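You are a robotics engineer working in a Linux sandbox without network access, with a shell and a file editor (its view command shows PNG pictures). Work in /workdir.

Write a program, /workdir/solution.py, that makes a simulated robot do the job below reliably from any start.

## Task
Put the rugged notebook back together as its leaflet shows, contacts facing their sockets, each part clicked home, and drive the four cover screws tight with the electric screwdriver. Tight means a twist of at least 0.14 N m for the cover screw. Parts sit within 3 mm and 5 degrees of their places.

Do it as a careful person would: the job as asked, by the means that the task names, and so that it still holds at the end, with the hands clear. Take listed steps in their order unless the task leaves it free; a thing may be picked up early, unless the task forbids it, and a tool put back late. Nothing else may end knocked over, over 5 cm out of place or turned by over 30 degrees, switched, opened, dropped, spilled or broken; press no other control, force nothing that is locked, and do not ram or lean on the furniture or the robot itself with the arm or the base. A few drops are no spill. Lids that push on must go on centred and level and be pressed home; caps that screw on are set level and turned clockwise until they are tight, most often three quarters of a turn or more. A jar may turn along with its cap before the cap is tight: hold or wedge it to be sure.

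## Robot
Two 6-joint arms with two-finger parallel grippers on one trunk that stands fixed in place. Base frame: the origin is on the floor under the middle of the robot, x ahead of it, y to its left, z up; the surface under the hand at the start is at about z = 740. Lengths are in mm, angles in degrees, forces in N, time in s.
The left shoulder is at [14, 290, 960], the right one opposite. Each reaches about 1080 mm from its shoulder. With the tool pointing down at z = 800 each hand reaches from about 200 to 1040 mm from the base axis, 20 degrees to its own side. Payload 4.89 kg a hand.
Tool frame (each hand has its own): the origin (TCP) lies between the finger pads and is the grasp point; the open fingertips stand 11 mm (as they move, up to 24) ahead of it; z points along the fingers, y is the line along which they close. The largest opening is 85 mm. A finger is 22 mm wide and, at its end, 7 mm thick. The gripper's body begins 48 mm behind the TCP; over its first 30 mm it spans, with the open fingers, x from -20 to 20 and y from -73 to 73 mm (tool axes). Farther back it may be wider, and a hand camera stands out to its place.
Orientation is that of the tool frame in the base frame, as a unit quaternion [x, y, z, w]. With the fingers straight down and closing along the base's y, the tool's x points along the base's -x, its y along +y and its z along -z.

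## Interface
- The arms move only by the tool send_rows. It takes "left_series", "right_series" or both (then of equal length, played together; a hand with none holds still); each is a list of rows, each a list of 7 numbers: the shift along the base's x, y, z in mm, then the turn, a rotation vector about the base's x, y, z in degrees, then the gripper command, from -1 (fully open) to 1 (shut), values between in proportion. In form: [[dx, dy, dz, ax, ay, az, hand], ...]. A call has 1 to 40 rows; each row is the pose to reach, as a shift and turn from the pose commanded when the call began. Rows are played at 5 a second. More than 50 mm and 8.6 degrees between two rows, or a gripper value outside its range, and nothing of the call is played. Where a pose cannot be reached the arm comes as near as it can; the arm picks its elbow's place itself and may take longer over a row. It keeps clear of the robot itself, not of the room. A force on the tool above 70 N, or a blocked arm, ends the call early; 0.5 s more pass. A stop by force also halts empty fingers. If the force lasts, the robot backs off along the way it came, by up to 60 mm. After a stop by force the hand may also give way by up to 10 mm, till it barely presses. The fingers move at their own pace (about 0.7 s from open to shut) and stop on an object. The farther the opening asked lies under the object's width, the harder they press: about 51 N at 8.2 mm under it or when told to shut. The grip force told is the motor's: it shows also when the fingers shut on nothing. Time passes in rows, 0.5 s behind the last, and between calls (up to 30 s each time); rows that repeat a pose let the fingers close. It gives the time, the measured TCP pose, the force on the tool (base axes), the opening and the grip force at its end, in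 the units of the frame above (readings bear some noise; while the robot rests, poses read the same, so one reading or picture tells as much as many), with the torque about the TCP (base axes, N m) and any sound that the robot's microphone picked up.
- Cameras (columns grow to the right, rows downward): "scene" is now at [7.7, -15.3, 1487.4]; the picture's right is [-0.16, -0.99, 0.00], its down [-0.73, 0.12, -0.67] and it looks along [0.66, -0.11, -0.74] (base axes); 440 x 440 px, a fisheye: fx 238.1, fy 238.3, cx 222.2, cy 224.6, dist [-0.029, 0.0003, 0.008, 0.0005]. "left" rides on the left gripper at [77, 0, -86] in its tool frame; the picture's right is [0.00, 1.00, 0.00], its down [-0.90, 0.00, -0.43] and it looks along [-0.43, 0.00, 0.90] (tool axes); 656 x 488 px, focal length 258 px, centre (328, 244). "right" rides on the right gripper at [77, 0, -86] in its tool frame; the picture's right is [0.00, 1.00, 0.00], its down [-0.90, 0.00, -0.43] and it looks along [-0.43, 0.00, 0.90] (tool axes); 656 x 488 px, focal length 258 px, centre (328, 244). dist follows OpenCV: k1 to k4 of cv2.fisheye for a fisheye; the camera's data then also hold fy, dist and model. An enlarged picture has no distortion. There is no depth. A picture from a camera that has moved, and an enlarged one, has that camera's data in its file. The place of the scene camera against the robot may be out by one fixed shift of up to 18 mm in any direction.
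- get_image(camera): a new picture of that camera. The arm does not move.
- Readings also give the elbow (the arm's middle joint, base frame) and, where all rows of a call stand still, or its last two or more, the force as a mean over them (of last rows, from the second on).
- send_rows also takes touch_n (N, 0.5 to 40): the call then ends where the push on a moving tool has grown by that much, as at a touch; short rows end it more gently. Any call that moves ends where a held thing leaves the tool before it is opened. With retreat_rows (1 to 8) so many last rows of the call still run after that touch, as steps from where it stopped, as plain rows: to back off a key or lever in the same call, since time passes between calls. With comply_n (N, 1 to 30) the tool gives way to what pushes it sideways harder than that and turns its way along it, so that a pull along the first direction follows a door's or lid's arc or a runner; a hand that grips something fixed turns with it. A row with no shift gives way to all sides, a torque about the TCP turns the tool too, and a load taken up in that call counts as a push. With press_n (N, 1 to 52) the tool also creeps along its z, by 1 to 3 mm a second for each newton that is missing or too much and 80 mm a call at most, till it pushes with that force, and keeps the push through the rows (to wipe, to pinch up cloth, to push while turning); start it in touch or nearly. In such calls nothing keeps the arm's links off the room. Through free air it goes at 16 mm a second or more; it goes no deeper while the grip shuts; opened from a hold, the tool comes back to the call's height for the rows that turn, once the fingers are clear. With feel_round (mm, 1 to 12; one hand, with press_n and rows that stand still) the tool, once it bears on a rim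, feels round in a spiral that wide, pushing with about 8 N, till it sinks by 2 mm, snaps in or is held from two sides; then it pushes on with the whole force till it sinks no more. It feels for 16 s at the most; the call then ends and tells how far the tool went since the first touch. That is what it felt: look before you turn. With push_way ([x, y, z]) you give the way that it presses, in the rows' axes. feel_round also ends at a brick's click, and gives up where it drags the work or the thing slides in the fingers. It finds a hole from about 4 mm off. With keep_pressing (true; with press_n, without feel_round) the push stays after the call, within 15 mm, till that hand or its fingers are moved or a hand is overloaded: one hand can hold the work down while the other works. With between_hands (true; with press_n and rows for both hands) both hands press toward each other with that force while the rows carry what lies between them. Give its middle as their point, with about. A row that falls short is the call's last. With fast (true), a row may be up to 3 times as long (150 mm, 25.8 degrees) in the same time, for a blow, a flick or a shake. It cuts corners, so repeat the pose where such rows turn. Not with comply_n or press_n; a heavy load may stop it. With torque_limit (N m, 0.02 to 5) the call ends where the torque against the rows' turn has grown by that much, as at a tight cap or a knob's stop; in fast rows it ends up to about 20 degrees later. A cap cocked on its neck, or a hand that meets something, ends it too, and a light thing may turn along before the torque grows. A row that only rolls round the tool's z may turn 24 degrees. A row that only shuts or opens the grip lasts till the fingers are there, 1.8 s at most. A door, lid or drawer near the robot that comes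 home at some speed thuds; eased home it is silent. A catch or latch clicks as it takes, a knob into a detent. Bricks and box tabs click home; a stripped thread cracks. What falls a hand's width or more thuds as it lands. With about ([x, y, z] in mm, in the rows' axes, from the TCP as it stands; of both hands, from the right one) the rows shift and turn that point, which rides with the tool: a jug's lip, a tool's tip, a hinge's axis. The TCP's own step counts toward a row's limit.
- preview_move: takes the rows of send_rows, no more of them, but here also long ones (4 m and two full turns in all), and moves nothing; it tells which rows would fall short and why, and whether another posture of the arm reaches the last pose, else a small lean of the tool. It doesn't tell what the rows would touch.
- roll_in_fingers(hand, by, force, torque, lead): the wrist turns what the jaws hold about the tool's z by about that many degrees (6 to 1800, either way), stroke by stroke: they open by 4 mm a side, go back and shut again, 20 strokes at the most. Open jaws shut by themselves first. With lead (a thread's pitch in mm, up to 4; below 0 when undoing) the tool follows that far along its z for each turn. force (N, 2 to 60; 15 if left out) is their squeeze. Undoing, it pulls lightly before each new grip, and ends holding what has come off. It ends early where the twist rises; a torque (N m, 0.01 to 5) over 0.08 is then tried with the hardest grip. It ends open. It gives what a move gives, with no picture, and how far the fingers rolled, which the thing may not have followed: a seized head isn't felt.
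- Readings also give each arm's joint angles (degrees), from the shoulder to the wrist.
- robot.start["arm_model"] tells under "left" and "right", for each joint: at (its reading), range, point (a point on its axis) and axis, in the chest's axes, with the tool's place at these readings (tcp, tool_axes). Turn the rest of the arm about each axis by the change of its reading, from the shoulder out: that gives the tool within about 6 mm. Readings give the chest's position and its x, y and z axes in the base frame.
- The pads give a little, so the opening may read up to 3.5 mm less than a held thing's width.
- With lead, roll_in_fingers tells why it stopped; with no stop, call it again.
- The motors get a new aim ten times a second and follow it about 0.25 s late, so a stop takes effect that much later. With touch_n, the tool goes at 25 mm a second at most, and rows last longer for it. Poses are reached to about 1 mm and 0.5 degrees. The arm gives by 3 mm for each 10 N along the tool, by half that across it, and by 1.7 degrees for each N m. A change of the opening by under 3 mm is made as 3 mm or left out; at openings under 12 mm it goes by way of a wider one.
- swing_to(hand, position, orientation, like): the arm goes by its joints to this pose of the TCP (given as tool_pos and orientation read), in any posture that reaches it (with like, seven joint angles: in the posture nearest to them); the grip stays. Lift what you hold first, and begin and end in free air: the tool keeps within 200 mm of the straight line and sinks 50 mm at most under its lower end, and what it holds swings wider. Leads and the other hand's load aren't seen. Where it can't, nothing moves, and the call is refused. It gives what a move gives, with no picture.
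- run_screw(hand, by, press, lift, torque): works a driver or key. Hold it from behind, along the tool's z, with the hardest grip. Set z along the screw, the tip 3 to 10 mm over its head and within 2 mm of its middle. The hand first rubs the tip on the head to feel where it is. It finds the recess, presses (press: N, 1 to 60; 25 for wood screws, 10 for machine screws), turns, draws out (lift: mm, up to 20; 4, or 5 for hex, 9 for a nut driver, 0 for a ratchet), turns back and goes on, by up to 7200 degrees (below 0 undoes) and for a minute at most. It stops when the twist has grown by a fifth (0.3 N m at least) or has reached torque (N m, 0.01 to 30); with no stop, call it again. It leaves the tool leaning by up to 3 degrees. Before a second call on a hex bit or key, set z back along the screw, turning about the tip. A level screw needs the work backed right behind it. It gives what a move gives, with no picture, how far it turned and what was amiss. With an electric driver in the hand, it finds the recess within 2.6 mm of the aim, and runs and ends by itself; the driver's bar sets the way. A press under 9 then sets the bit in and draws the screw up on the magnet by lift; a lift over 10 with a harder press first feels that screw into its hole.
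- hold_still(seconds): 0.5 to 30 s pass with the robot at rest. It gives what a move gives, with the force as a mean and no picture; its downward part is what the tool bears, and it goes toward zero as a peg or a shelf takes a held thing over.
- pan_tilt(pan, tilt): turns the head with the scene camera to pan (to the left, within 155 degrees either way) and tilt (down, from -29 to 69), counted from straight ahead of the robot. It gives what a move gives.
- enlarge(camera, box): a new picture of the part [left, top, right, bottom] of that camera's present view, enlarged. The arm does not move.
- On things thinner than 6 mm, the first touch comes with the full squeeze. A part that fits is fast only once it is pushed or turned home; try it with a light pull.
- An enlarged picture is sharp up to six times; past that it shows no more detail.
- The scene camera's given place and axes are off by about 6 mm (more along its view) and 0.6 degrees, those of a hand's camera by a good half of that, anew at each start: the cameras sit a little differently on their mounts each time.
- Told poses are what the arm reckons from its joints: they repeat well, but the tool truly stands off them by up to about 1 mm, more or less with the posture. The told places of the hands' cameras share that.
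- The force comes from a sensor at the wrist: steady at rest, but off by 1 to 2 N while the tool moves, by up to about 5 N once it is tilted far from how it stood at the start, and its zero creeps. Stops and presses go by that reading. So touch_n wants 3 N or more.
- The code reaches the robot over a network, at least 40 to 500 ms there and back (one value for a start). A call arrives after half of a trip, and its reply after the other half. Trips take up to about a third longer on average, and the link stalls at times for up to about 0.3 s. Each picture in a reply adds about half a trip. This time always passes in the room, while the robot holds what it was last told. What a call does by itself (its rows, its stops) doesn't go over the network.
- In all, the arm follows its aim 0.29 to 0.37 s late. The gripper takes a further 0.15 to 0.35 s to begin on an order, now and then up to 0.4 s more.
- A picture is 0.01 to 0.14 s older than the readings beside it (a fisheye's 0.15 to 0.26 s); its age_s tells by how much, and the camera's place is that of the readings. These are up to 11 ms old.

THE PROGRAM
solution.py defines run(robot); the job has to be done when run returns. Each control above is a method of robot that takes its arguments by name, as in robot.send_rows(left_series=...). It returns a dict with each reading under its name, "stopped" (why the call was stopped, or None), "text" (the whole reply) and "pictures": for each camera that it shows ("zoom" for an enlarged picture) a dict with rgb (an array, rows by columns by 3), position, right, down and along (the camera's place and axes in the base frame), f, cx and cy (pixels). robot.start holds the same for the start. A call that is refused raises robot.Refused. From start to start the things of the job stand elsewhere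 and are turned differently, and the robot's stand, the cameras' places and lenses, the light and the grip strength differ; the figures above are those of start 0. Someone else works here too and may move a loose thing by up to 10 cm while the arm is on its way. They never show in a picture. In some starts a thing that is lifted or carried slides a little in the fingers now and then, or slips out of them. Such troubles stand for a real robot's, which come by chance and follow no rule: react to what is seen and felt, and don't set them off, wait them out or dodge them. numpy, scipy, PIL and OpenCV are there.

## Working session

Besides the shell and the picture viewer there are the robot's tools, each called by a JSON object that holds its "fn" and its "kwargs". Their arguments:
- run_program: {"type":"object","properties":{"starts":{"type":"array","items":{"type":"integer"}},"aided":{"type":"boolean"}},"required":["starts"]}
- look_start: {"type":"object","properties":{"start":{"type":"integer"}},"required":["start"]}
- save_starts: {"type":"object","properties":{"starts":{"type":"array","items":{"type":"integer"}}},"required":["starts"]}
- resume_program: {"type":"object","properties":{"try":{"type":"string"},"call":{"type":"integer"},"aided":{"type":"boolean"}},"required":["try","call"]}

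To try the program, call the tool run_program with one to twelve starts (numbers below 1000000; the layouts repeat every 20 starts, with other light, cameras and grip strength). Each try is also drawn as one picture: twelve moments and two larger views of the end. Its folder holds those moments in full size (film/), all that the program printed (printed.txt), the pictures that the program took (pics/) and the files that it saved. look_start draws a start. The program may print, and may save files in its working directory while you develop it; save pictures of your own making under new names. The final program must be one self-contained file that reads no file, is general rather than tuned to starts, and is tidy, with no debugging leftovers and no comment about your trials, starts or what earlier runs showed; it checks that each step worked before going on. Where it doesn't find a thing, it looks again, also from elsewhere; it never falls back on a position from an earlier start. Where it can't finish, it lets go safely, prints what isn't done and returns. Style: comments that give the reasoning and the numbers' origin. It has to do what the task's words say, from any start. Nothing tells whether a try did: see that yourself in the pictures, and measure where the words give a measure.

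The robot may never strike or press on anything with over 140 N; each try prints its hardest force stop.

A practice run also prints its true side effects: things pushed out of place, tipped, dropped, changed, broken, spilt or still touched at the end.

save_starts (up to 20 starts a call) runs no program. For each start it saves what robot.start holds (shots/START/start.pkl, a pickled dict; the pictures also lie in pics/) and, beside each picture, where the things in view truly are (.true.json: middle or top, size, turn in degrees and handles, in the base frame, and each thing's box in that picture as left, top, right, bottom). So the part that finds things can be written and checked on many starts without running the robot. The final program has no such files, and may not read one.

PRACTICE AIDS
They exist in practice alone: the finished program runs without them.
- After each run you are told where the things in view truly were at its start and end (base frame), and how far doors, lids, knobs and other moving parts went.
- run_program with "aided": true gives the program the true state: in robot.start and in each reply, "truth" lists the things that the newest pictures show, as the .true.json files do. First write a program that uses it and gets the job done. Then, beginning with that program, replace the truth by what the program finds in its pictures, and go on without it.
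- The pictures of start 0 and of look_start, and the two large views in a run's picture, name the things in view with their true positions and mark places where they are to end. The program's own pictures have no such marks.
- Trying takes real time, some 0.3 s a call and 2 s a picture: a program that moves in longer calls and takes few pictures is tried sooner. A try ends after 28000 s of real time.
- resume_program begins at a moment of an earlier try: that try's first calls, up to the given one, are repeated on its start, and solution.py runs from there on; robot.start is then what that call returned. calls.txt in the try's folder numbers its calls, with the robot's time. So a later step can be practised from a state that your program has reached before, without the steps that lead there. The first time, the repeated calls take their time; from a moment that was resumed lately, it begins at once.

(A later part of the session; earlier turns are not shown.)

```bash
cd /workdir && cat dev/src/f_job.py
```

```text
# ----------------------------------------------------------------------------------------------
# The job
# ----------------------------------------------------------------------------------------------

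TRIES = 8
RIM = -99.0          # the middle of the bay's rim on the side away from the slot, in the notebook's frame
SCREW_SET = 33.4     # the height in that frame at which a screw's tip meets its thread
HEAD_LOOSE, HEAD_TIGHT = 48.0, 44.0    # and those of its head's top before and after driving
BARE_BELLY = (0, 170, DECK)                     # a flat place in it to lay a part on
BARE_COVER = [(0, 45, DECK), (0, -45, DECK)]    # and two for screws, far from the edges and from each other
# A screw that falls rolls up to 100 mm; these are the corners of that ground round the holes and round the stand.
ROUND_HOLES, ROUND_STAND = ((-198, -183), (198, 183)), ((-100, -145), (100, 145))


class Job(Bench):
    def __init__(self, robot):
        super().__init__(robot)
        self.parts = parts_in_order()
        self.screw = cover_screw()
        self.stand = Thing("screw stand", STAND_EDGES, TABLE, 2)
        self.block = Thing("tool block", BLOCK_EDGES, TABLE, 2)
        self.asides = itertools.cycle((1, -1, 0.5, -0.5))    # grips to try on a hemmed-in part, as shares of its span
        self.bare_places = itertools.cycle(BARE_COVER)
        self.undisturbed = []    # pictures of the screws' ground from when the stand was full
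        self.served, self.tight = set(), set()    # the holes that a screw was brought to, and those driven tight

    def steps(self):
        """The job's steps in their order, each with the words for it."""
        yield "finding the notebook and the screwdriver", self.get_bearings, ()
        for part in self.parts:
            yield f"fitting the {part.name}", self.slide_in if part.edges is DRIVE_EDGES else self.lay_in, (part,)
        for number, hole in enumerate(HOLES, 1):
            yield f"setting screw {number} in its hole", self.set_screw, (hole,)
        yield "driving the screws and putting the screwdriver back", self.drive_screws, ()

    # -- The parts

    def pick(self, part):
        """Finds the part and grips it; returns the arm.

        One that has come to lie so close to something that it baulked the fingers is first taken
        nearer to an end and laid on the notebook's belly, where there is room all round.
        """
        goal, grip = self.notebook.pose @ part.seat, part.grip
        overview = self.locate(part, (TABLE, goal[2, 3], TABLE + 28, TABLE + DECK))
        hemmed_in = part.span and part.baulked is not None and gap(part.baulked, part.pose, part.radius) < 15
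        if hemmed_in:
            goal = pose(apply(self.notebook.pose, BARE_BELLY), (0, 0, yaw_of(part.pose)))
            grip = grip @ shift(x=next(self.asides) * part.span)
        arm, grip = self.choose(grip, [part.pose, goal])
        self.travel(arm, arm.within_reach(raised(part.pose @ grip, 45), part.pose[:3, 3], 2), part.opening)
        # A last look, in case it was moved meanwhile; with the first one it gives the pose in depth too.
        view = arm.look(apply(part.pose, part.edges[:, :3]), margin=15)
        found = settle_pose([overview, view], part, part.pose)
        if fit([view], part.edges, found.pose, np.full(6, 0.3), 1).score < 0.4:
            raise Trouble(f"the {part.name} no longer lies where it was seen")
        part.pose = part.baulked = found.pose
        arm.grasp(part, grip, 40)    # from above the bay's rim and the other parts
        part.baulked = None
        if hemmed_in:
            self.set_down(arm, goal @ arm.grip, part.opening)
            return self.pick(part)
        return arm

    def click_home(self, arm, **options):
        """Presses ever harder until the catch is heard; catches take up to 45 N."""
        for force in (25, 38, 52):
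            if "snap" not in arm.heard:
                arm.press(force, **options)
        return "snap" in arm.heard

    def check_seated(self, arm, part, edges):
        """Looks at the part from above; it has to lie within the task's 3 mm and 5 degrees of its place."""
        self.travel(arm, arm.viewpoint(apply(self.notebook.pose, part.seat[:3, 3]), 230), OPEN)
        self.see_notebook(arm)
        seat = self.notebook.pose @ part.seat
        found = fit([arm.look(apply(seat, part.edges[:, :3]), margin=15)], edges, seat, (2, 2, 1, 1, 1, 2))
        if found.score < 0.5 or gap(seat, found.pose, 0) > 3 or norm(rotation_vector(inv(seat) @ found.pose)) > 5:
            raise Trouble(f"the {part.name} does not lie in its place")

    def lower_into_seat(self, arm, part):
        if part.edges is COVER_EDGES:    # turning on the way would swing a corner into the tool block
            self.move(arm, moved_to(self.notebook.pose @ arm.grip, (*arm.aim[:2, 3], WAY_HEIGHT)))
        for _ in range(4):
            hand = self.notebook.pose @ part.seat @ arm.grip
            self.travel(arm, raised(hand, max(WAY_HEIGHT - hand[2, 3], 20)))
            if arm.see_grip() < 0.5:
                raise Trouble(f"the {part.name} sits askew in the fingers")
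            notebook = self.see_notebook(arm)
            if notebook is None:
                continue
            hand = notebook @ part.seat @ arm.grip
            arm.feel(raised(hand, 14), raised(hand, -4))
            # A light push that gives way sideways lets the guides' bevels centre it.
            arm.press(12, comply_n=2)
            if arm.pose[2, 3] - hand[2, 3] < 3:
                return
            arm.back_off()
        raise Trouble(f"the {part.name} does not go down into its place")

    def lay_in(self, part):
        """Lowers a part into the bay and presses it home."""
        arm = self.pick(part)
        self.notebook.edges = self.notebook.outline = NOTEBOOK_EDGES
        # One that has slipped right into its seat, where it lies a mm high, is not lifted again. It may have clicked.
        fell_in = gap(raised(self.notebook.pose @ part.seat, 1), part.pose, part.radius) < 2.5
        if not fell_in:
            self.lower_into_seat(arm, part)
        clicked, hand = self.click_home(arm, comply_n=3), self.notebook.pose @ part.seat @ arm.grip
        arm.set_fingers(min(part.opening, part.width + 10))
        arm.back_off()
        if not clicked:
            # A grip may slide under the push; fingertips cannot. They go astride a tab or handle, else shut.
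            arm.opening = part.opening if part.width < 20 else 0.0
            arm.go(raised(hand, 35), settle=3)
            arm.feel(raised(hand, 25), raised(hand, -6))
            clicked = self.click_home(arm)
            arm.back_off()
        if part.edges is COVER_EDGES:
            self.notebook.edges = self.notebook.outline = CLOSED_NOTEBOOK_EDGES
        self.check_seated(arm, part, part.edges)
        if not clicked and not fell_in:
            raise Trouble(f"the {part.name} did not click")

    def out_of_slot(self, part):
        """How far the drive stands out of its place, if it lies in line with the slot."""
        if part.pose is not None:
            x, y, z = (inv(self.notebook.pose @ part.seat) @ part.pose)[:3, 3]
            if abs(x) < 5 and abs(z) < 10 and y > -5:
                return y
        return np.inf

    def enter_slot(self, part):
        """Slides the drive in by its bezel. It stops 22 mm short, while a finger has room behind the bezel."""
        arm, seat = self.pick(part), self.notebook.pose @ part.seat
        out = self.out_of_slot(part)
        if out > 127:    # its nose is outside the slot: square it up 10 mm before that, clear of its foam pad
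            out = 138
            ready = seat @ shift(0, out, 8) @ arm.grip
            arm.go(raised(arm.aim, max(8, ready[2, 3] - arm.aim[2, 3])), step=10)
            arm.go(ready, step=15, settle=1)
        if arm.see_grip() < 0.5:
            raise Trouble(f"the {part.name} sits askew in the fingers")
        if arm.feel(seat @ shift(y=out) @ arm.grip, seat @ shift(y=22) @ arm.grip, force=10, step=4):
            arm.go(seat @ shift(y=138) @ arm.grip, step=8)
            raise Trouble(f"the {part.name} caught in the slot")
        arm.set_fingers(part.opening)
        arm.go(raised(arm.aim, 33))

    def slide_in(self, part):
        """Puts the drive into its slot and pushes it home with the shut fingers."""
        if self.out_of_slot(part) > 95:    # any deeper, the slot carries it
            self.enter_slot(part)
        seat, inward = self.notebook.pose @ part.seat, -self.notebook.pose[:3, 1]
        arm, helper = self.arms if inward[1] < 0 else self.arms[::-1]
        # The bezel's face is at y = 73 and the shut fingers are 12 thick there; x = -6 keeps them off the eject button.
        home = seat @ shift(-6, 73 + 12, 28.5)
        self.travel(arm, home @ shift(0, self.out_of_slot(part) + 15, 44), 0.0)
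        arm.set_fingers(0.0)
        arm.go(raised(arm.aim, -44), step=15)
        # The notebook slides at about 25 N, less than the catch may take, so the other hand holds it down.
        rim = self.notebook.pose @ shift(0, RIM, DECK + finger_length(0))
        self.move(helper, raised(rim, 20), 0.0)
        helper.feel(raised(rim, 6), raised(rim, -6), step=1)
        helper.press(35, keep_pressing=True)
        arm.heard = ""
        arm.feel(arm.aim, home @ shift(y=-6), force=10, step=3)
        clicked = self.click_home(arm, push_way=inward.tolist())
        part.pose = seat @ shift(y=max(0, (inv(home) @ arm.pose)[1, 3]))
        arm.back_off(-inward)
        helper.back_off()
        self.check_seated(arm, part, BEZEL_EDGES)
        if not clicked:
            raise Trouble(f"the {part.name} did not click")

    # -- The screws

    def head_near(self, view, top):
        """The fit of a standing screw's head within 3.5 mm of the point `top`."""
        return best(fit([view], SCREW_HEAD, guess, SPOT, 0.8)
                    for guess in candidates(view, SCREW_HEAD, top, 3.5, top[2], 0.2, [0], 2))

    def screw_in_hole(self, arm, hole):
        top = apply(self.notebook.pose, (*hole, HEAD_LOOSE))
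        return self.head_near(arm.look(square(top, 12, top[2])), top).score > FOUND

    def blocks(self):
        """What a fallen screw may lie on (the first two) or against, as a frame, two corners and a height each."""
        notebook = self.notebook.pose
        return [(notebook, DECK_LOW, DECK_HIGH, DECK),
                (self.stand.pose, (-15, -61), (15, 61), STAND_HEIGHT),
                (notebook, (-62, -7), (62, 7), DECK + 11),            # the cover's handle
                (self.driver.pose, (-53, -53), (53, 53), BLOCK_HEIGHT),    # the tool block, whichever way it is turned
                *((notebook @ shift(*hole), (-5, -5), (5, 5), HEAD_LOOSE) for hole in self.served)]

    def ground_under(self, view, pixel):
        """The point on the notebook, the stand or the table that a fallen screw at this pixel lies on."""
        for frame, low, high, height in self.blocks()[:2]:
            point = view.on_level(pixel, TABLE + height + 4) - (0, 0, 4)
            if within(frame, low, high, point):
                return point
        return view.on_level(pixel, TABLE + 4) - (0, 0, 4)

    def room(self, arm, hand, opening):
        """The gap between the hand, down at a fallen screw, and whatever stands higher than its fingertips."""
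        gaps = [self.clearance(arm, hand) + 10]    # the balls allow for wide open fingers
        for frame, low, high, height in self.blocks():
            rise = TABLE + height - hand[2, 3] + finger_length(opening)
            if rise > 3:    # the fingers, 22 by 7 at their ends, grow stouter toward the hand
                half = (11 + rise / 16, opening / 2 + 7 + rise / 2, 0)
                outline = np.mgrid[-1:1:5j, -1:1:9j, :1].reshape(3, -1).T * half
                local = apply(inv(frame) @ hand, outline)[:, :2]
                gaps.append(np.maximum(low - local, local - high).max(1).min())
        return min(gaps)

    def find_fallen_screw(self):
        """The pose of a screw that has fallen. It shows by what has changed since the stand was full."""
        heads = [apply(self.notebook.pose, (*hole, HEAD_LOOSE)) for hole in self.served]
        known = [*heads, *apply(self.stand.pose, np.add(STAND_HOLES, (0, 0, 10)))]
        spots = [(plain, self.ground_under(view, pixel))
                 for (before, middle), (view, _) in zip(self.undisturbed, self.overlook(RIM))
                 for plain, pixel in changes(before, view, middle, PATCH_HALF + 5, TABLE, known)]
        spots = [(plain, point) for plain, point in spots
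                 if within(self.notebook.pose, *ROUND_HOLES, point) or within(self.stand.pose, *ROUND_STAND, point)]
        for _, point in sorted(spots, key=lambda spot: -spot[0])[:4]:
            view = self.hover_over(point, 170).look(square(point, 30, point[2]))
            score, screw = match_silhouette(view, SCREW_SOLIDS, SCREW_POSTURES, point, 10)
            middle = apply(screw, (0, 0, 12))
            if score < 0.25 or any(norm((head - middle)[:2]) < 7 for head in heads):    # a screw has 0.3 to 0.5
                continue
            if abs(screw[2, 2]) < 0.5:
                return screw
            # On its tip or on its head it has much the same outline; the recess tells.
            top = view.on_level(view.project(apply(screw, (0, 0, 14))), point[2] + 14) + (0, 0, 2)
            head = self.head_near(view, top)
            if head.score > 0.68:
                return head.pose @ shift(z=-SCREW_LENGTH)
            return pose(view.on_level(view.project(middle), point[2] + 4) + (0, 0, SCREW_LENGTH - 4), (180, 0, 0))
        raise Trouble("the stand is empty and no fallen screw is to be seen")

    def roomiest(self, point, opening, asides=(0,)):
        """The nearer arm, and the pose of its hand that has most room with the fingertips at this point."""
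        arm = min(self.arms, key=lambda arm: norm(point - arm.shoulder))
        hands = [arm.within_reach(pose(point, (0, 0, yaw)) @ shift(aside, 0, finger_length(opening)), point, 3)
                 for yaw in sorted(range(-150, 151, 10), key=abs) for aside in asides]
        # 5 mm of room is plenty; with that, a hand that is centred on the point is the better one.
        merits = [min(self.room(arm, hand, opening), 5) - norm(hand[:2, 3] - point[:2]) // 5 for hand in hands]
        return arm, hands[np.argmax(merits)]

    def lay_on_cover(self, arm):
        """Lets a screw that sits anyhow in the fingers down on the cover. Just ajar, they fence it in as it lands."""
        self.set_down(arm, raised(self.notebook.pose @ pose(next(self.bare_places)), finger_length(0)), 12.0)
        arm.set_fingers(SCREW_LENGTH + 9)

    def move_into_the_open(self, point):
        """Pinches the screw at this point in any way there is room for, and lays it on the cover."""
        opening = SCREW_LENGTH + 9
        arm, hand = self.roomiest(point, opening, (0, -4, 4, -7, 7, -10, 10))
        if self.room(arm, hand, opening) < 0:
            raise Trouble("the fingers have no room where a screw has fallen")
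        self.travel(arm, arm.within_reach(raised(hand, 50), point, 1), opening)
        arm.feel(raised(hand, 14), raised(hand, -2))
        arm.go(raised(arm.aim, 1))
        arm.set_fingers(0.0)
        self.lay_on_cover(arm)

    def topple(self, point):
        """Brushes the shut fingers over a screw that stands on its head, since it cannot be set in like that."""
        stroke = 17    # to either side; it starts with the fingers 5 mm clear of the head
        arm, hand = self.roomiest(point + (0, 0, 8), 2 * stroke)
        if self.room(arm, hand, 2 * stroke) < 0:
            return self.move_into_the_open(point)
        start, end = (arm.within_reach(hand @ shift(0, y, 4), point, 1) for y in (-stroke, 6))
        self.travel(arm, arm.within_reach(raised(start, 30), point, 1), 0.0)
        arm.set_fingers(0.0)
        if not arm.feel(arm.aim, start):
            arm.feel(start, end)

    def take_lying_screw(self, screw):
        """The right hand takes it, since the hand is then going to lie on its side beyond the right rim."""
        arm, hand, point = self.arms[1], screw @ LYING_GRIP, apply(screw @ inv(LYING), (3, 0, 0))
        roll = arm.roll(hand)
        hand = arm.within_reach(hand @ spin(np.clip(roll, 3 - ROLL_RANGE, ROLL_RANGE - 3) - roll), point, 1)
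        if self.room(arm, hand, self.screw.opening) < 1.5:
            return self.move_into_the_open(point)
        self.travel(arm, arm.within_reach(raised(hand, 35), point, 1), self.screw.opening)
        self.screw.pose = raised(screw, -2)    # so that the fingertips find the ground by touch
        arm.grasp(self.screw, inv(screw) @ hand)
        arm.grip = inv(screw) @ hand
        return arm

    def take_fallen_screw(self):
        """Returns the arm that has taken it; None if the screw first had to be laid down in another way."""
        screw = self.find_fallen_screw()
        if abs(screw[2, 2]) < 0.5:
            return self.take_lying_screw(screw)
        if screw[2, 2] < 0:
            return self.topple(apply(screw, (0, 0, SCREW_LENGTH)))
        arm, grip = self.choose(self.screw.grip, [screw], (0, 90, -90))
        if self.room(arm, screw @ grip, self.screw.opening) < 1.5:
            return self.move_into_the_open(screw[:3, 3])
        return self.take_standing_screw(screw)

    def take_standing_screw(self, screw):
        arm, grip = self.choose(self.screw.grip, [screw], (0, 90, -90))
        top = apply(screw, (0, 0, SCREW_LENGTH))
        self.travel(arm, arm.within_reach(raised(screw @ grip, 35), top, 2), self.screw.opening)
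        head = self.head_near(arm.look(square(top, 12, top[2])), top)
        if head.score < FOUND:
            raise Trouble("the screw no longer stands where it was seen")
        # It is round, so its frame may as well face the hand.
        self.screw.pose = pose(head.position - (0, 0, SCREW_LENGTH), (0, 0, yaw_of(grip)))
        arm.grasp(self.screw, spin(-yaw_of(grip)) @ grip)
        return arm

    def take_screw(self):
        """Takes a screw from the stand or, once that is empty, one that has fallen; returns the arm."""
        view = self.locate(self.stand)
        fits = [fit([view], SCREW_ON_BLUE, pose(apply(self.stand.pose, each)), SPOT, 1.5) for each in STAND_HOLES]
        if not self.undisturbed or all(found.score > FOUND for found in fits):
            self.undisturbed = self.overlook(RIM)
        for _ in range(3):
            arm = self.take_standing_screw(best(fits).pose) if best(fits).score > FOUND else self.take_fallen_screw()
            if arm:
                arm.go(raised(arm.aim, 16), step=6)
                return arm
        raise Trouble("a fallen screw does not lie so that it can be taken")

    def set_screw(self, hole):
        """Stands a screw in the hole, with the fingers, since the bit is not magnetic."""
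        mouth = self.notebook.pose @ shift(*hole, DECK)
        if hole in self.served and self.screw_in_hole(self.hover_over(mouth[:3, 3], 150), hole):
            return
        self.served.discard(hole)
        arm = self.take_screw()
        on_its_side = tilt_of(arm.grip) > 45
        if on_its_side and hole[1] > 0:
            raise Trouble("a hand on its side has no room over the cover")
        # Such a hand comes from beyond the rim, a little from behind, which keeps its wrist bent and its forearm high.
        holding = spin(-70 if on_its_side else 0) @ shift(z=SCREW_SET - DECK) @ arm.grip
        self.travel(arm, raised(mouth @ holding, WAY_HEIGHT - (mouth @ holding)[2, 3]))
        found = fit([arm.look(square(mouth[:3, 3], 12, mouth[2, 3]))], COVER_HOLE, mouth, SPOT, 2.5)
        if found.score < 0.7:
            raise Trouble("the screw's hole does not show")
        hand = found.pose @ holding
        self.served.add(hole)
        arm.feel(raised(hand, 12), raised(hand, -4), force=3, step=1)
        if abs(arm.pose[2, 3] - hand[2, 3]) > 1.8:
            arm.press(8, feel_round=4, push_way=[0, 0, -1])
        arm.set_fingers(self.screw.opening)
        arm.back_off()
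        if not self.screw_in_hole(arm, hole):
            raise Trouble("the screw does not stand in its hole")

    # -- The screwdriver

    def way_out(self, arm, mouth, yaw):
        """The hand's poses from the driver standing in its block to its tip 16 mm over it.

        At the end of the arm's reach the driver tips a little about the hole's mouth, as the loose fit allows.
        """
        standing = pose(mouth, (0, 0, yaw)) @ shift(z=DRIVER_LENGTH - BLOCK_DEPTH)
        return [arm.within_reach(standing @ shift(z=lift) @ arm.grip, mouth, 1)
                for lift in np.arange(0, BLOCK_DEPTH + 17, 4)]

    def take_driver(self):
        driver = self.driver
        overview = self.locate(driver)
        self.upright = None
        arm, grip = self.choose(driver.grip, [driver.pose], (0, 90, 180, 270))
        self.upright = driver.pose[:3, 3]
        above = arm.within_reach(raised(driver.pose @ grip, 60), self.upright, 2)
        self.travel(arm, above, driver.opening, above[2, 3])
        view = arm.look(apply(driver.pose, DRIVER_EDGES[:, :3]), margin=15)
        found = fit([overview, view], DRIVER_EDGES, driver.pose, (3, 3, 0.5, 1, 1, 3))
        if found.score < FOUND:
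            raise Trouble("the screwdriver no longer stands where it was seen")
        driver.pose, mouth = found.pose, apply(found.pose, (0, 0, BLOCK_DEPTH - DRIVER_LENGTH))
        self.block.pose = pose((*mouth[:2], TABLE), (0, 0, yaw_of(found.pose)))
        arm.grasp(driver, grip)
        self.upright = None
        arm.see_grip()
        if not arm.play(self.way_out(arm, mouth, yaw_of(found.pose))):
            raise Trouble("the screwdriver sticks in its block")
        return arm

    def over(self, arm, place, height):
        """The hand's pose that holds the driver upright, its tip `height` over `place`, its camera toward the robot."""
        return pose(place, (0, 0, -yaw_of(arm.grip))) @ shift(z=DRIVER_LENGTH + height) @ arm.grip

    def drive_screws(self):
        arm = self.take_driver()
        for hole in HOLES:
            for _ in range(3):
                if hole in self.tight:
                    break
                head = apply(self.notebook.pose, (*hole, HEAD_LOOSE))
                self.move(arm, arm.within_reach(self.over(arm, head, 35), head, 2))
                arm.see_grip()
                arm.go(self.over(arm, head, 6), step=15, settle=2)
                arm.call("run_screw", hand=arm.side, by=7200, press=12, lift=4)
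                tip = apply(arm.pose @ inv(arm.grip), (0, 0, -DRIVER_LENGTH))
                if "twist has grown" in arm.stopped and tip[2] < TABLE + HEAD_TIGHT:
                    self.tight.add(hole)
                arm.aim = arm.pose
                arm.back_off()
        self.put_driver_back(arm)
        if len(self.tight) < len(HOLES):
            raise Trouble("a screw is not tight")

    def put_driver_back(self, arm):
        mouth, yaw = apply(self.block.pose, (0, 0, BLOCK_HEIGHT)), yaw_of(self.block.pose)
        aside = mouth + (-60, arm.sign * 90, 0)
        tip = apply(arm.pose @ inv(arm.grip), (0, 0, -DRIVER_LENGTH))
        if tip[2] < mouth[2] + 8:    # straight up first, out of whatever the bit is in
            arm.go(arm.within_reach(raised(arm.aim, mouth[2] + 16 - tip[2]), tip, 1), step=10)
        self.move(arm, arm.within_reach(self.over(arm, aside, 16), aside, 2))
        view = arm.look(square(mouth, 110, mouth[2]))
        found = search(view, self.block, mouth, 40, TABLE)
        if found.merit > 0.5:
            mouth = fit([view], BLOCK_HOLE, found.pose @ shift(z=BLOCK_HEIGHT), SPOT).position
        arm.go(self.way_out(arm, mouth, yaw)[-1], settle=1)
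        arm.see_grip()
        way = self.way_out(arm, mouth, yaw)[::-1]
        arm.go(way[0], settle=1)
        for _ in range(5):    # a brush against the hole's wall ends a call too
            before = arm.pose[2, 3]
            arm.play([hand for hand in way if hand[2, 3] < before], touch_n=6)
            if before - arm.pose[2, 3] < 2:    # the bit bears on the hole's rim
                arm.press(9, feel_round=4)
                arm.play([raised(arm.aim, 4)] * 2)
                arm.aim = arm.pose
            if arm.pose[2, 3] - way[-1][2, 3] < 8:
                break
        else:
            raise Trouble("the screwdriver does not go into its block")
        arm.set_fingers(self.driver.opening)
        arm.go(arm.within_reach(raised(arm.aim, 60), arm.aim[:3, 3], 2))
        self.upright = self.driver.pose[:3, 3]

    # -- After trouble

    def put_back(self):
        """Sets down whatever a hand still holds where it was taken from."""
        for arm in self.arms:
            if arm.load is self.driver:
                self.put_driver_back(arm)
            elif arm.load:
                self.set_down(arm, arm.origin, arm.load.opening)
            elif arm.lost is self.screw:    # it is so light that the pads squeeze it up into the hand, not out
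                self.lay_on_cover(arm)

    def attempt(self, words, step, arguments):
        """Tries a step until it has worked. A new try starts with empty hands and a fresh look at the notebook."""
        for number in range(TRIES):
            try:
                if number and step != self.get_bearings:
                    self.put_back()
                    self.find_notebook()
                step(*arguments)
                return True
            except (Trouble, self.robot.Refused) as trouble:
                print(f"Trouble in {words}: {trouble}.")
        return False

    def withdraw(self):
        """Leaves the hands empty and clear of the work."""
        for action, arguments in [(self.put_back, ())] + [(self.park, (arm,)) for arm in self.arms]:
            try:
                action(*arguments)
            except (Trouble, self.robot.Refused) as trouble:
                print(f"Trouble in withdrawing: {trouble}.")


def run(robot):
    job = Job(robot)
    left_to_do = list(itertools.dropwhile(lambda step: job.attempt(*step), job.steps()))
    job.withdraw()
    print(f"Not done: {'; '.join(step[0] for step in left_to_do)}." if left_to_do else "The notebook is back together.")
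```

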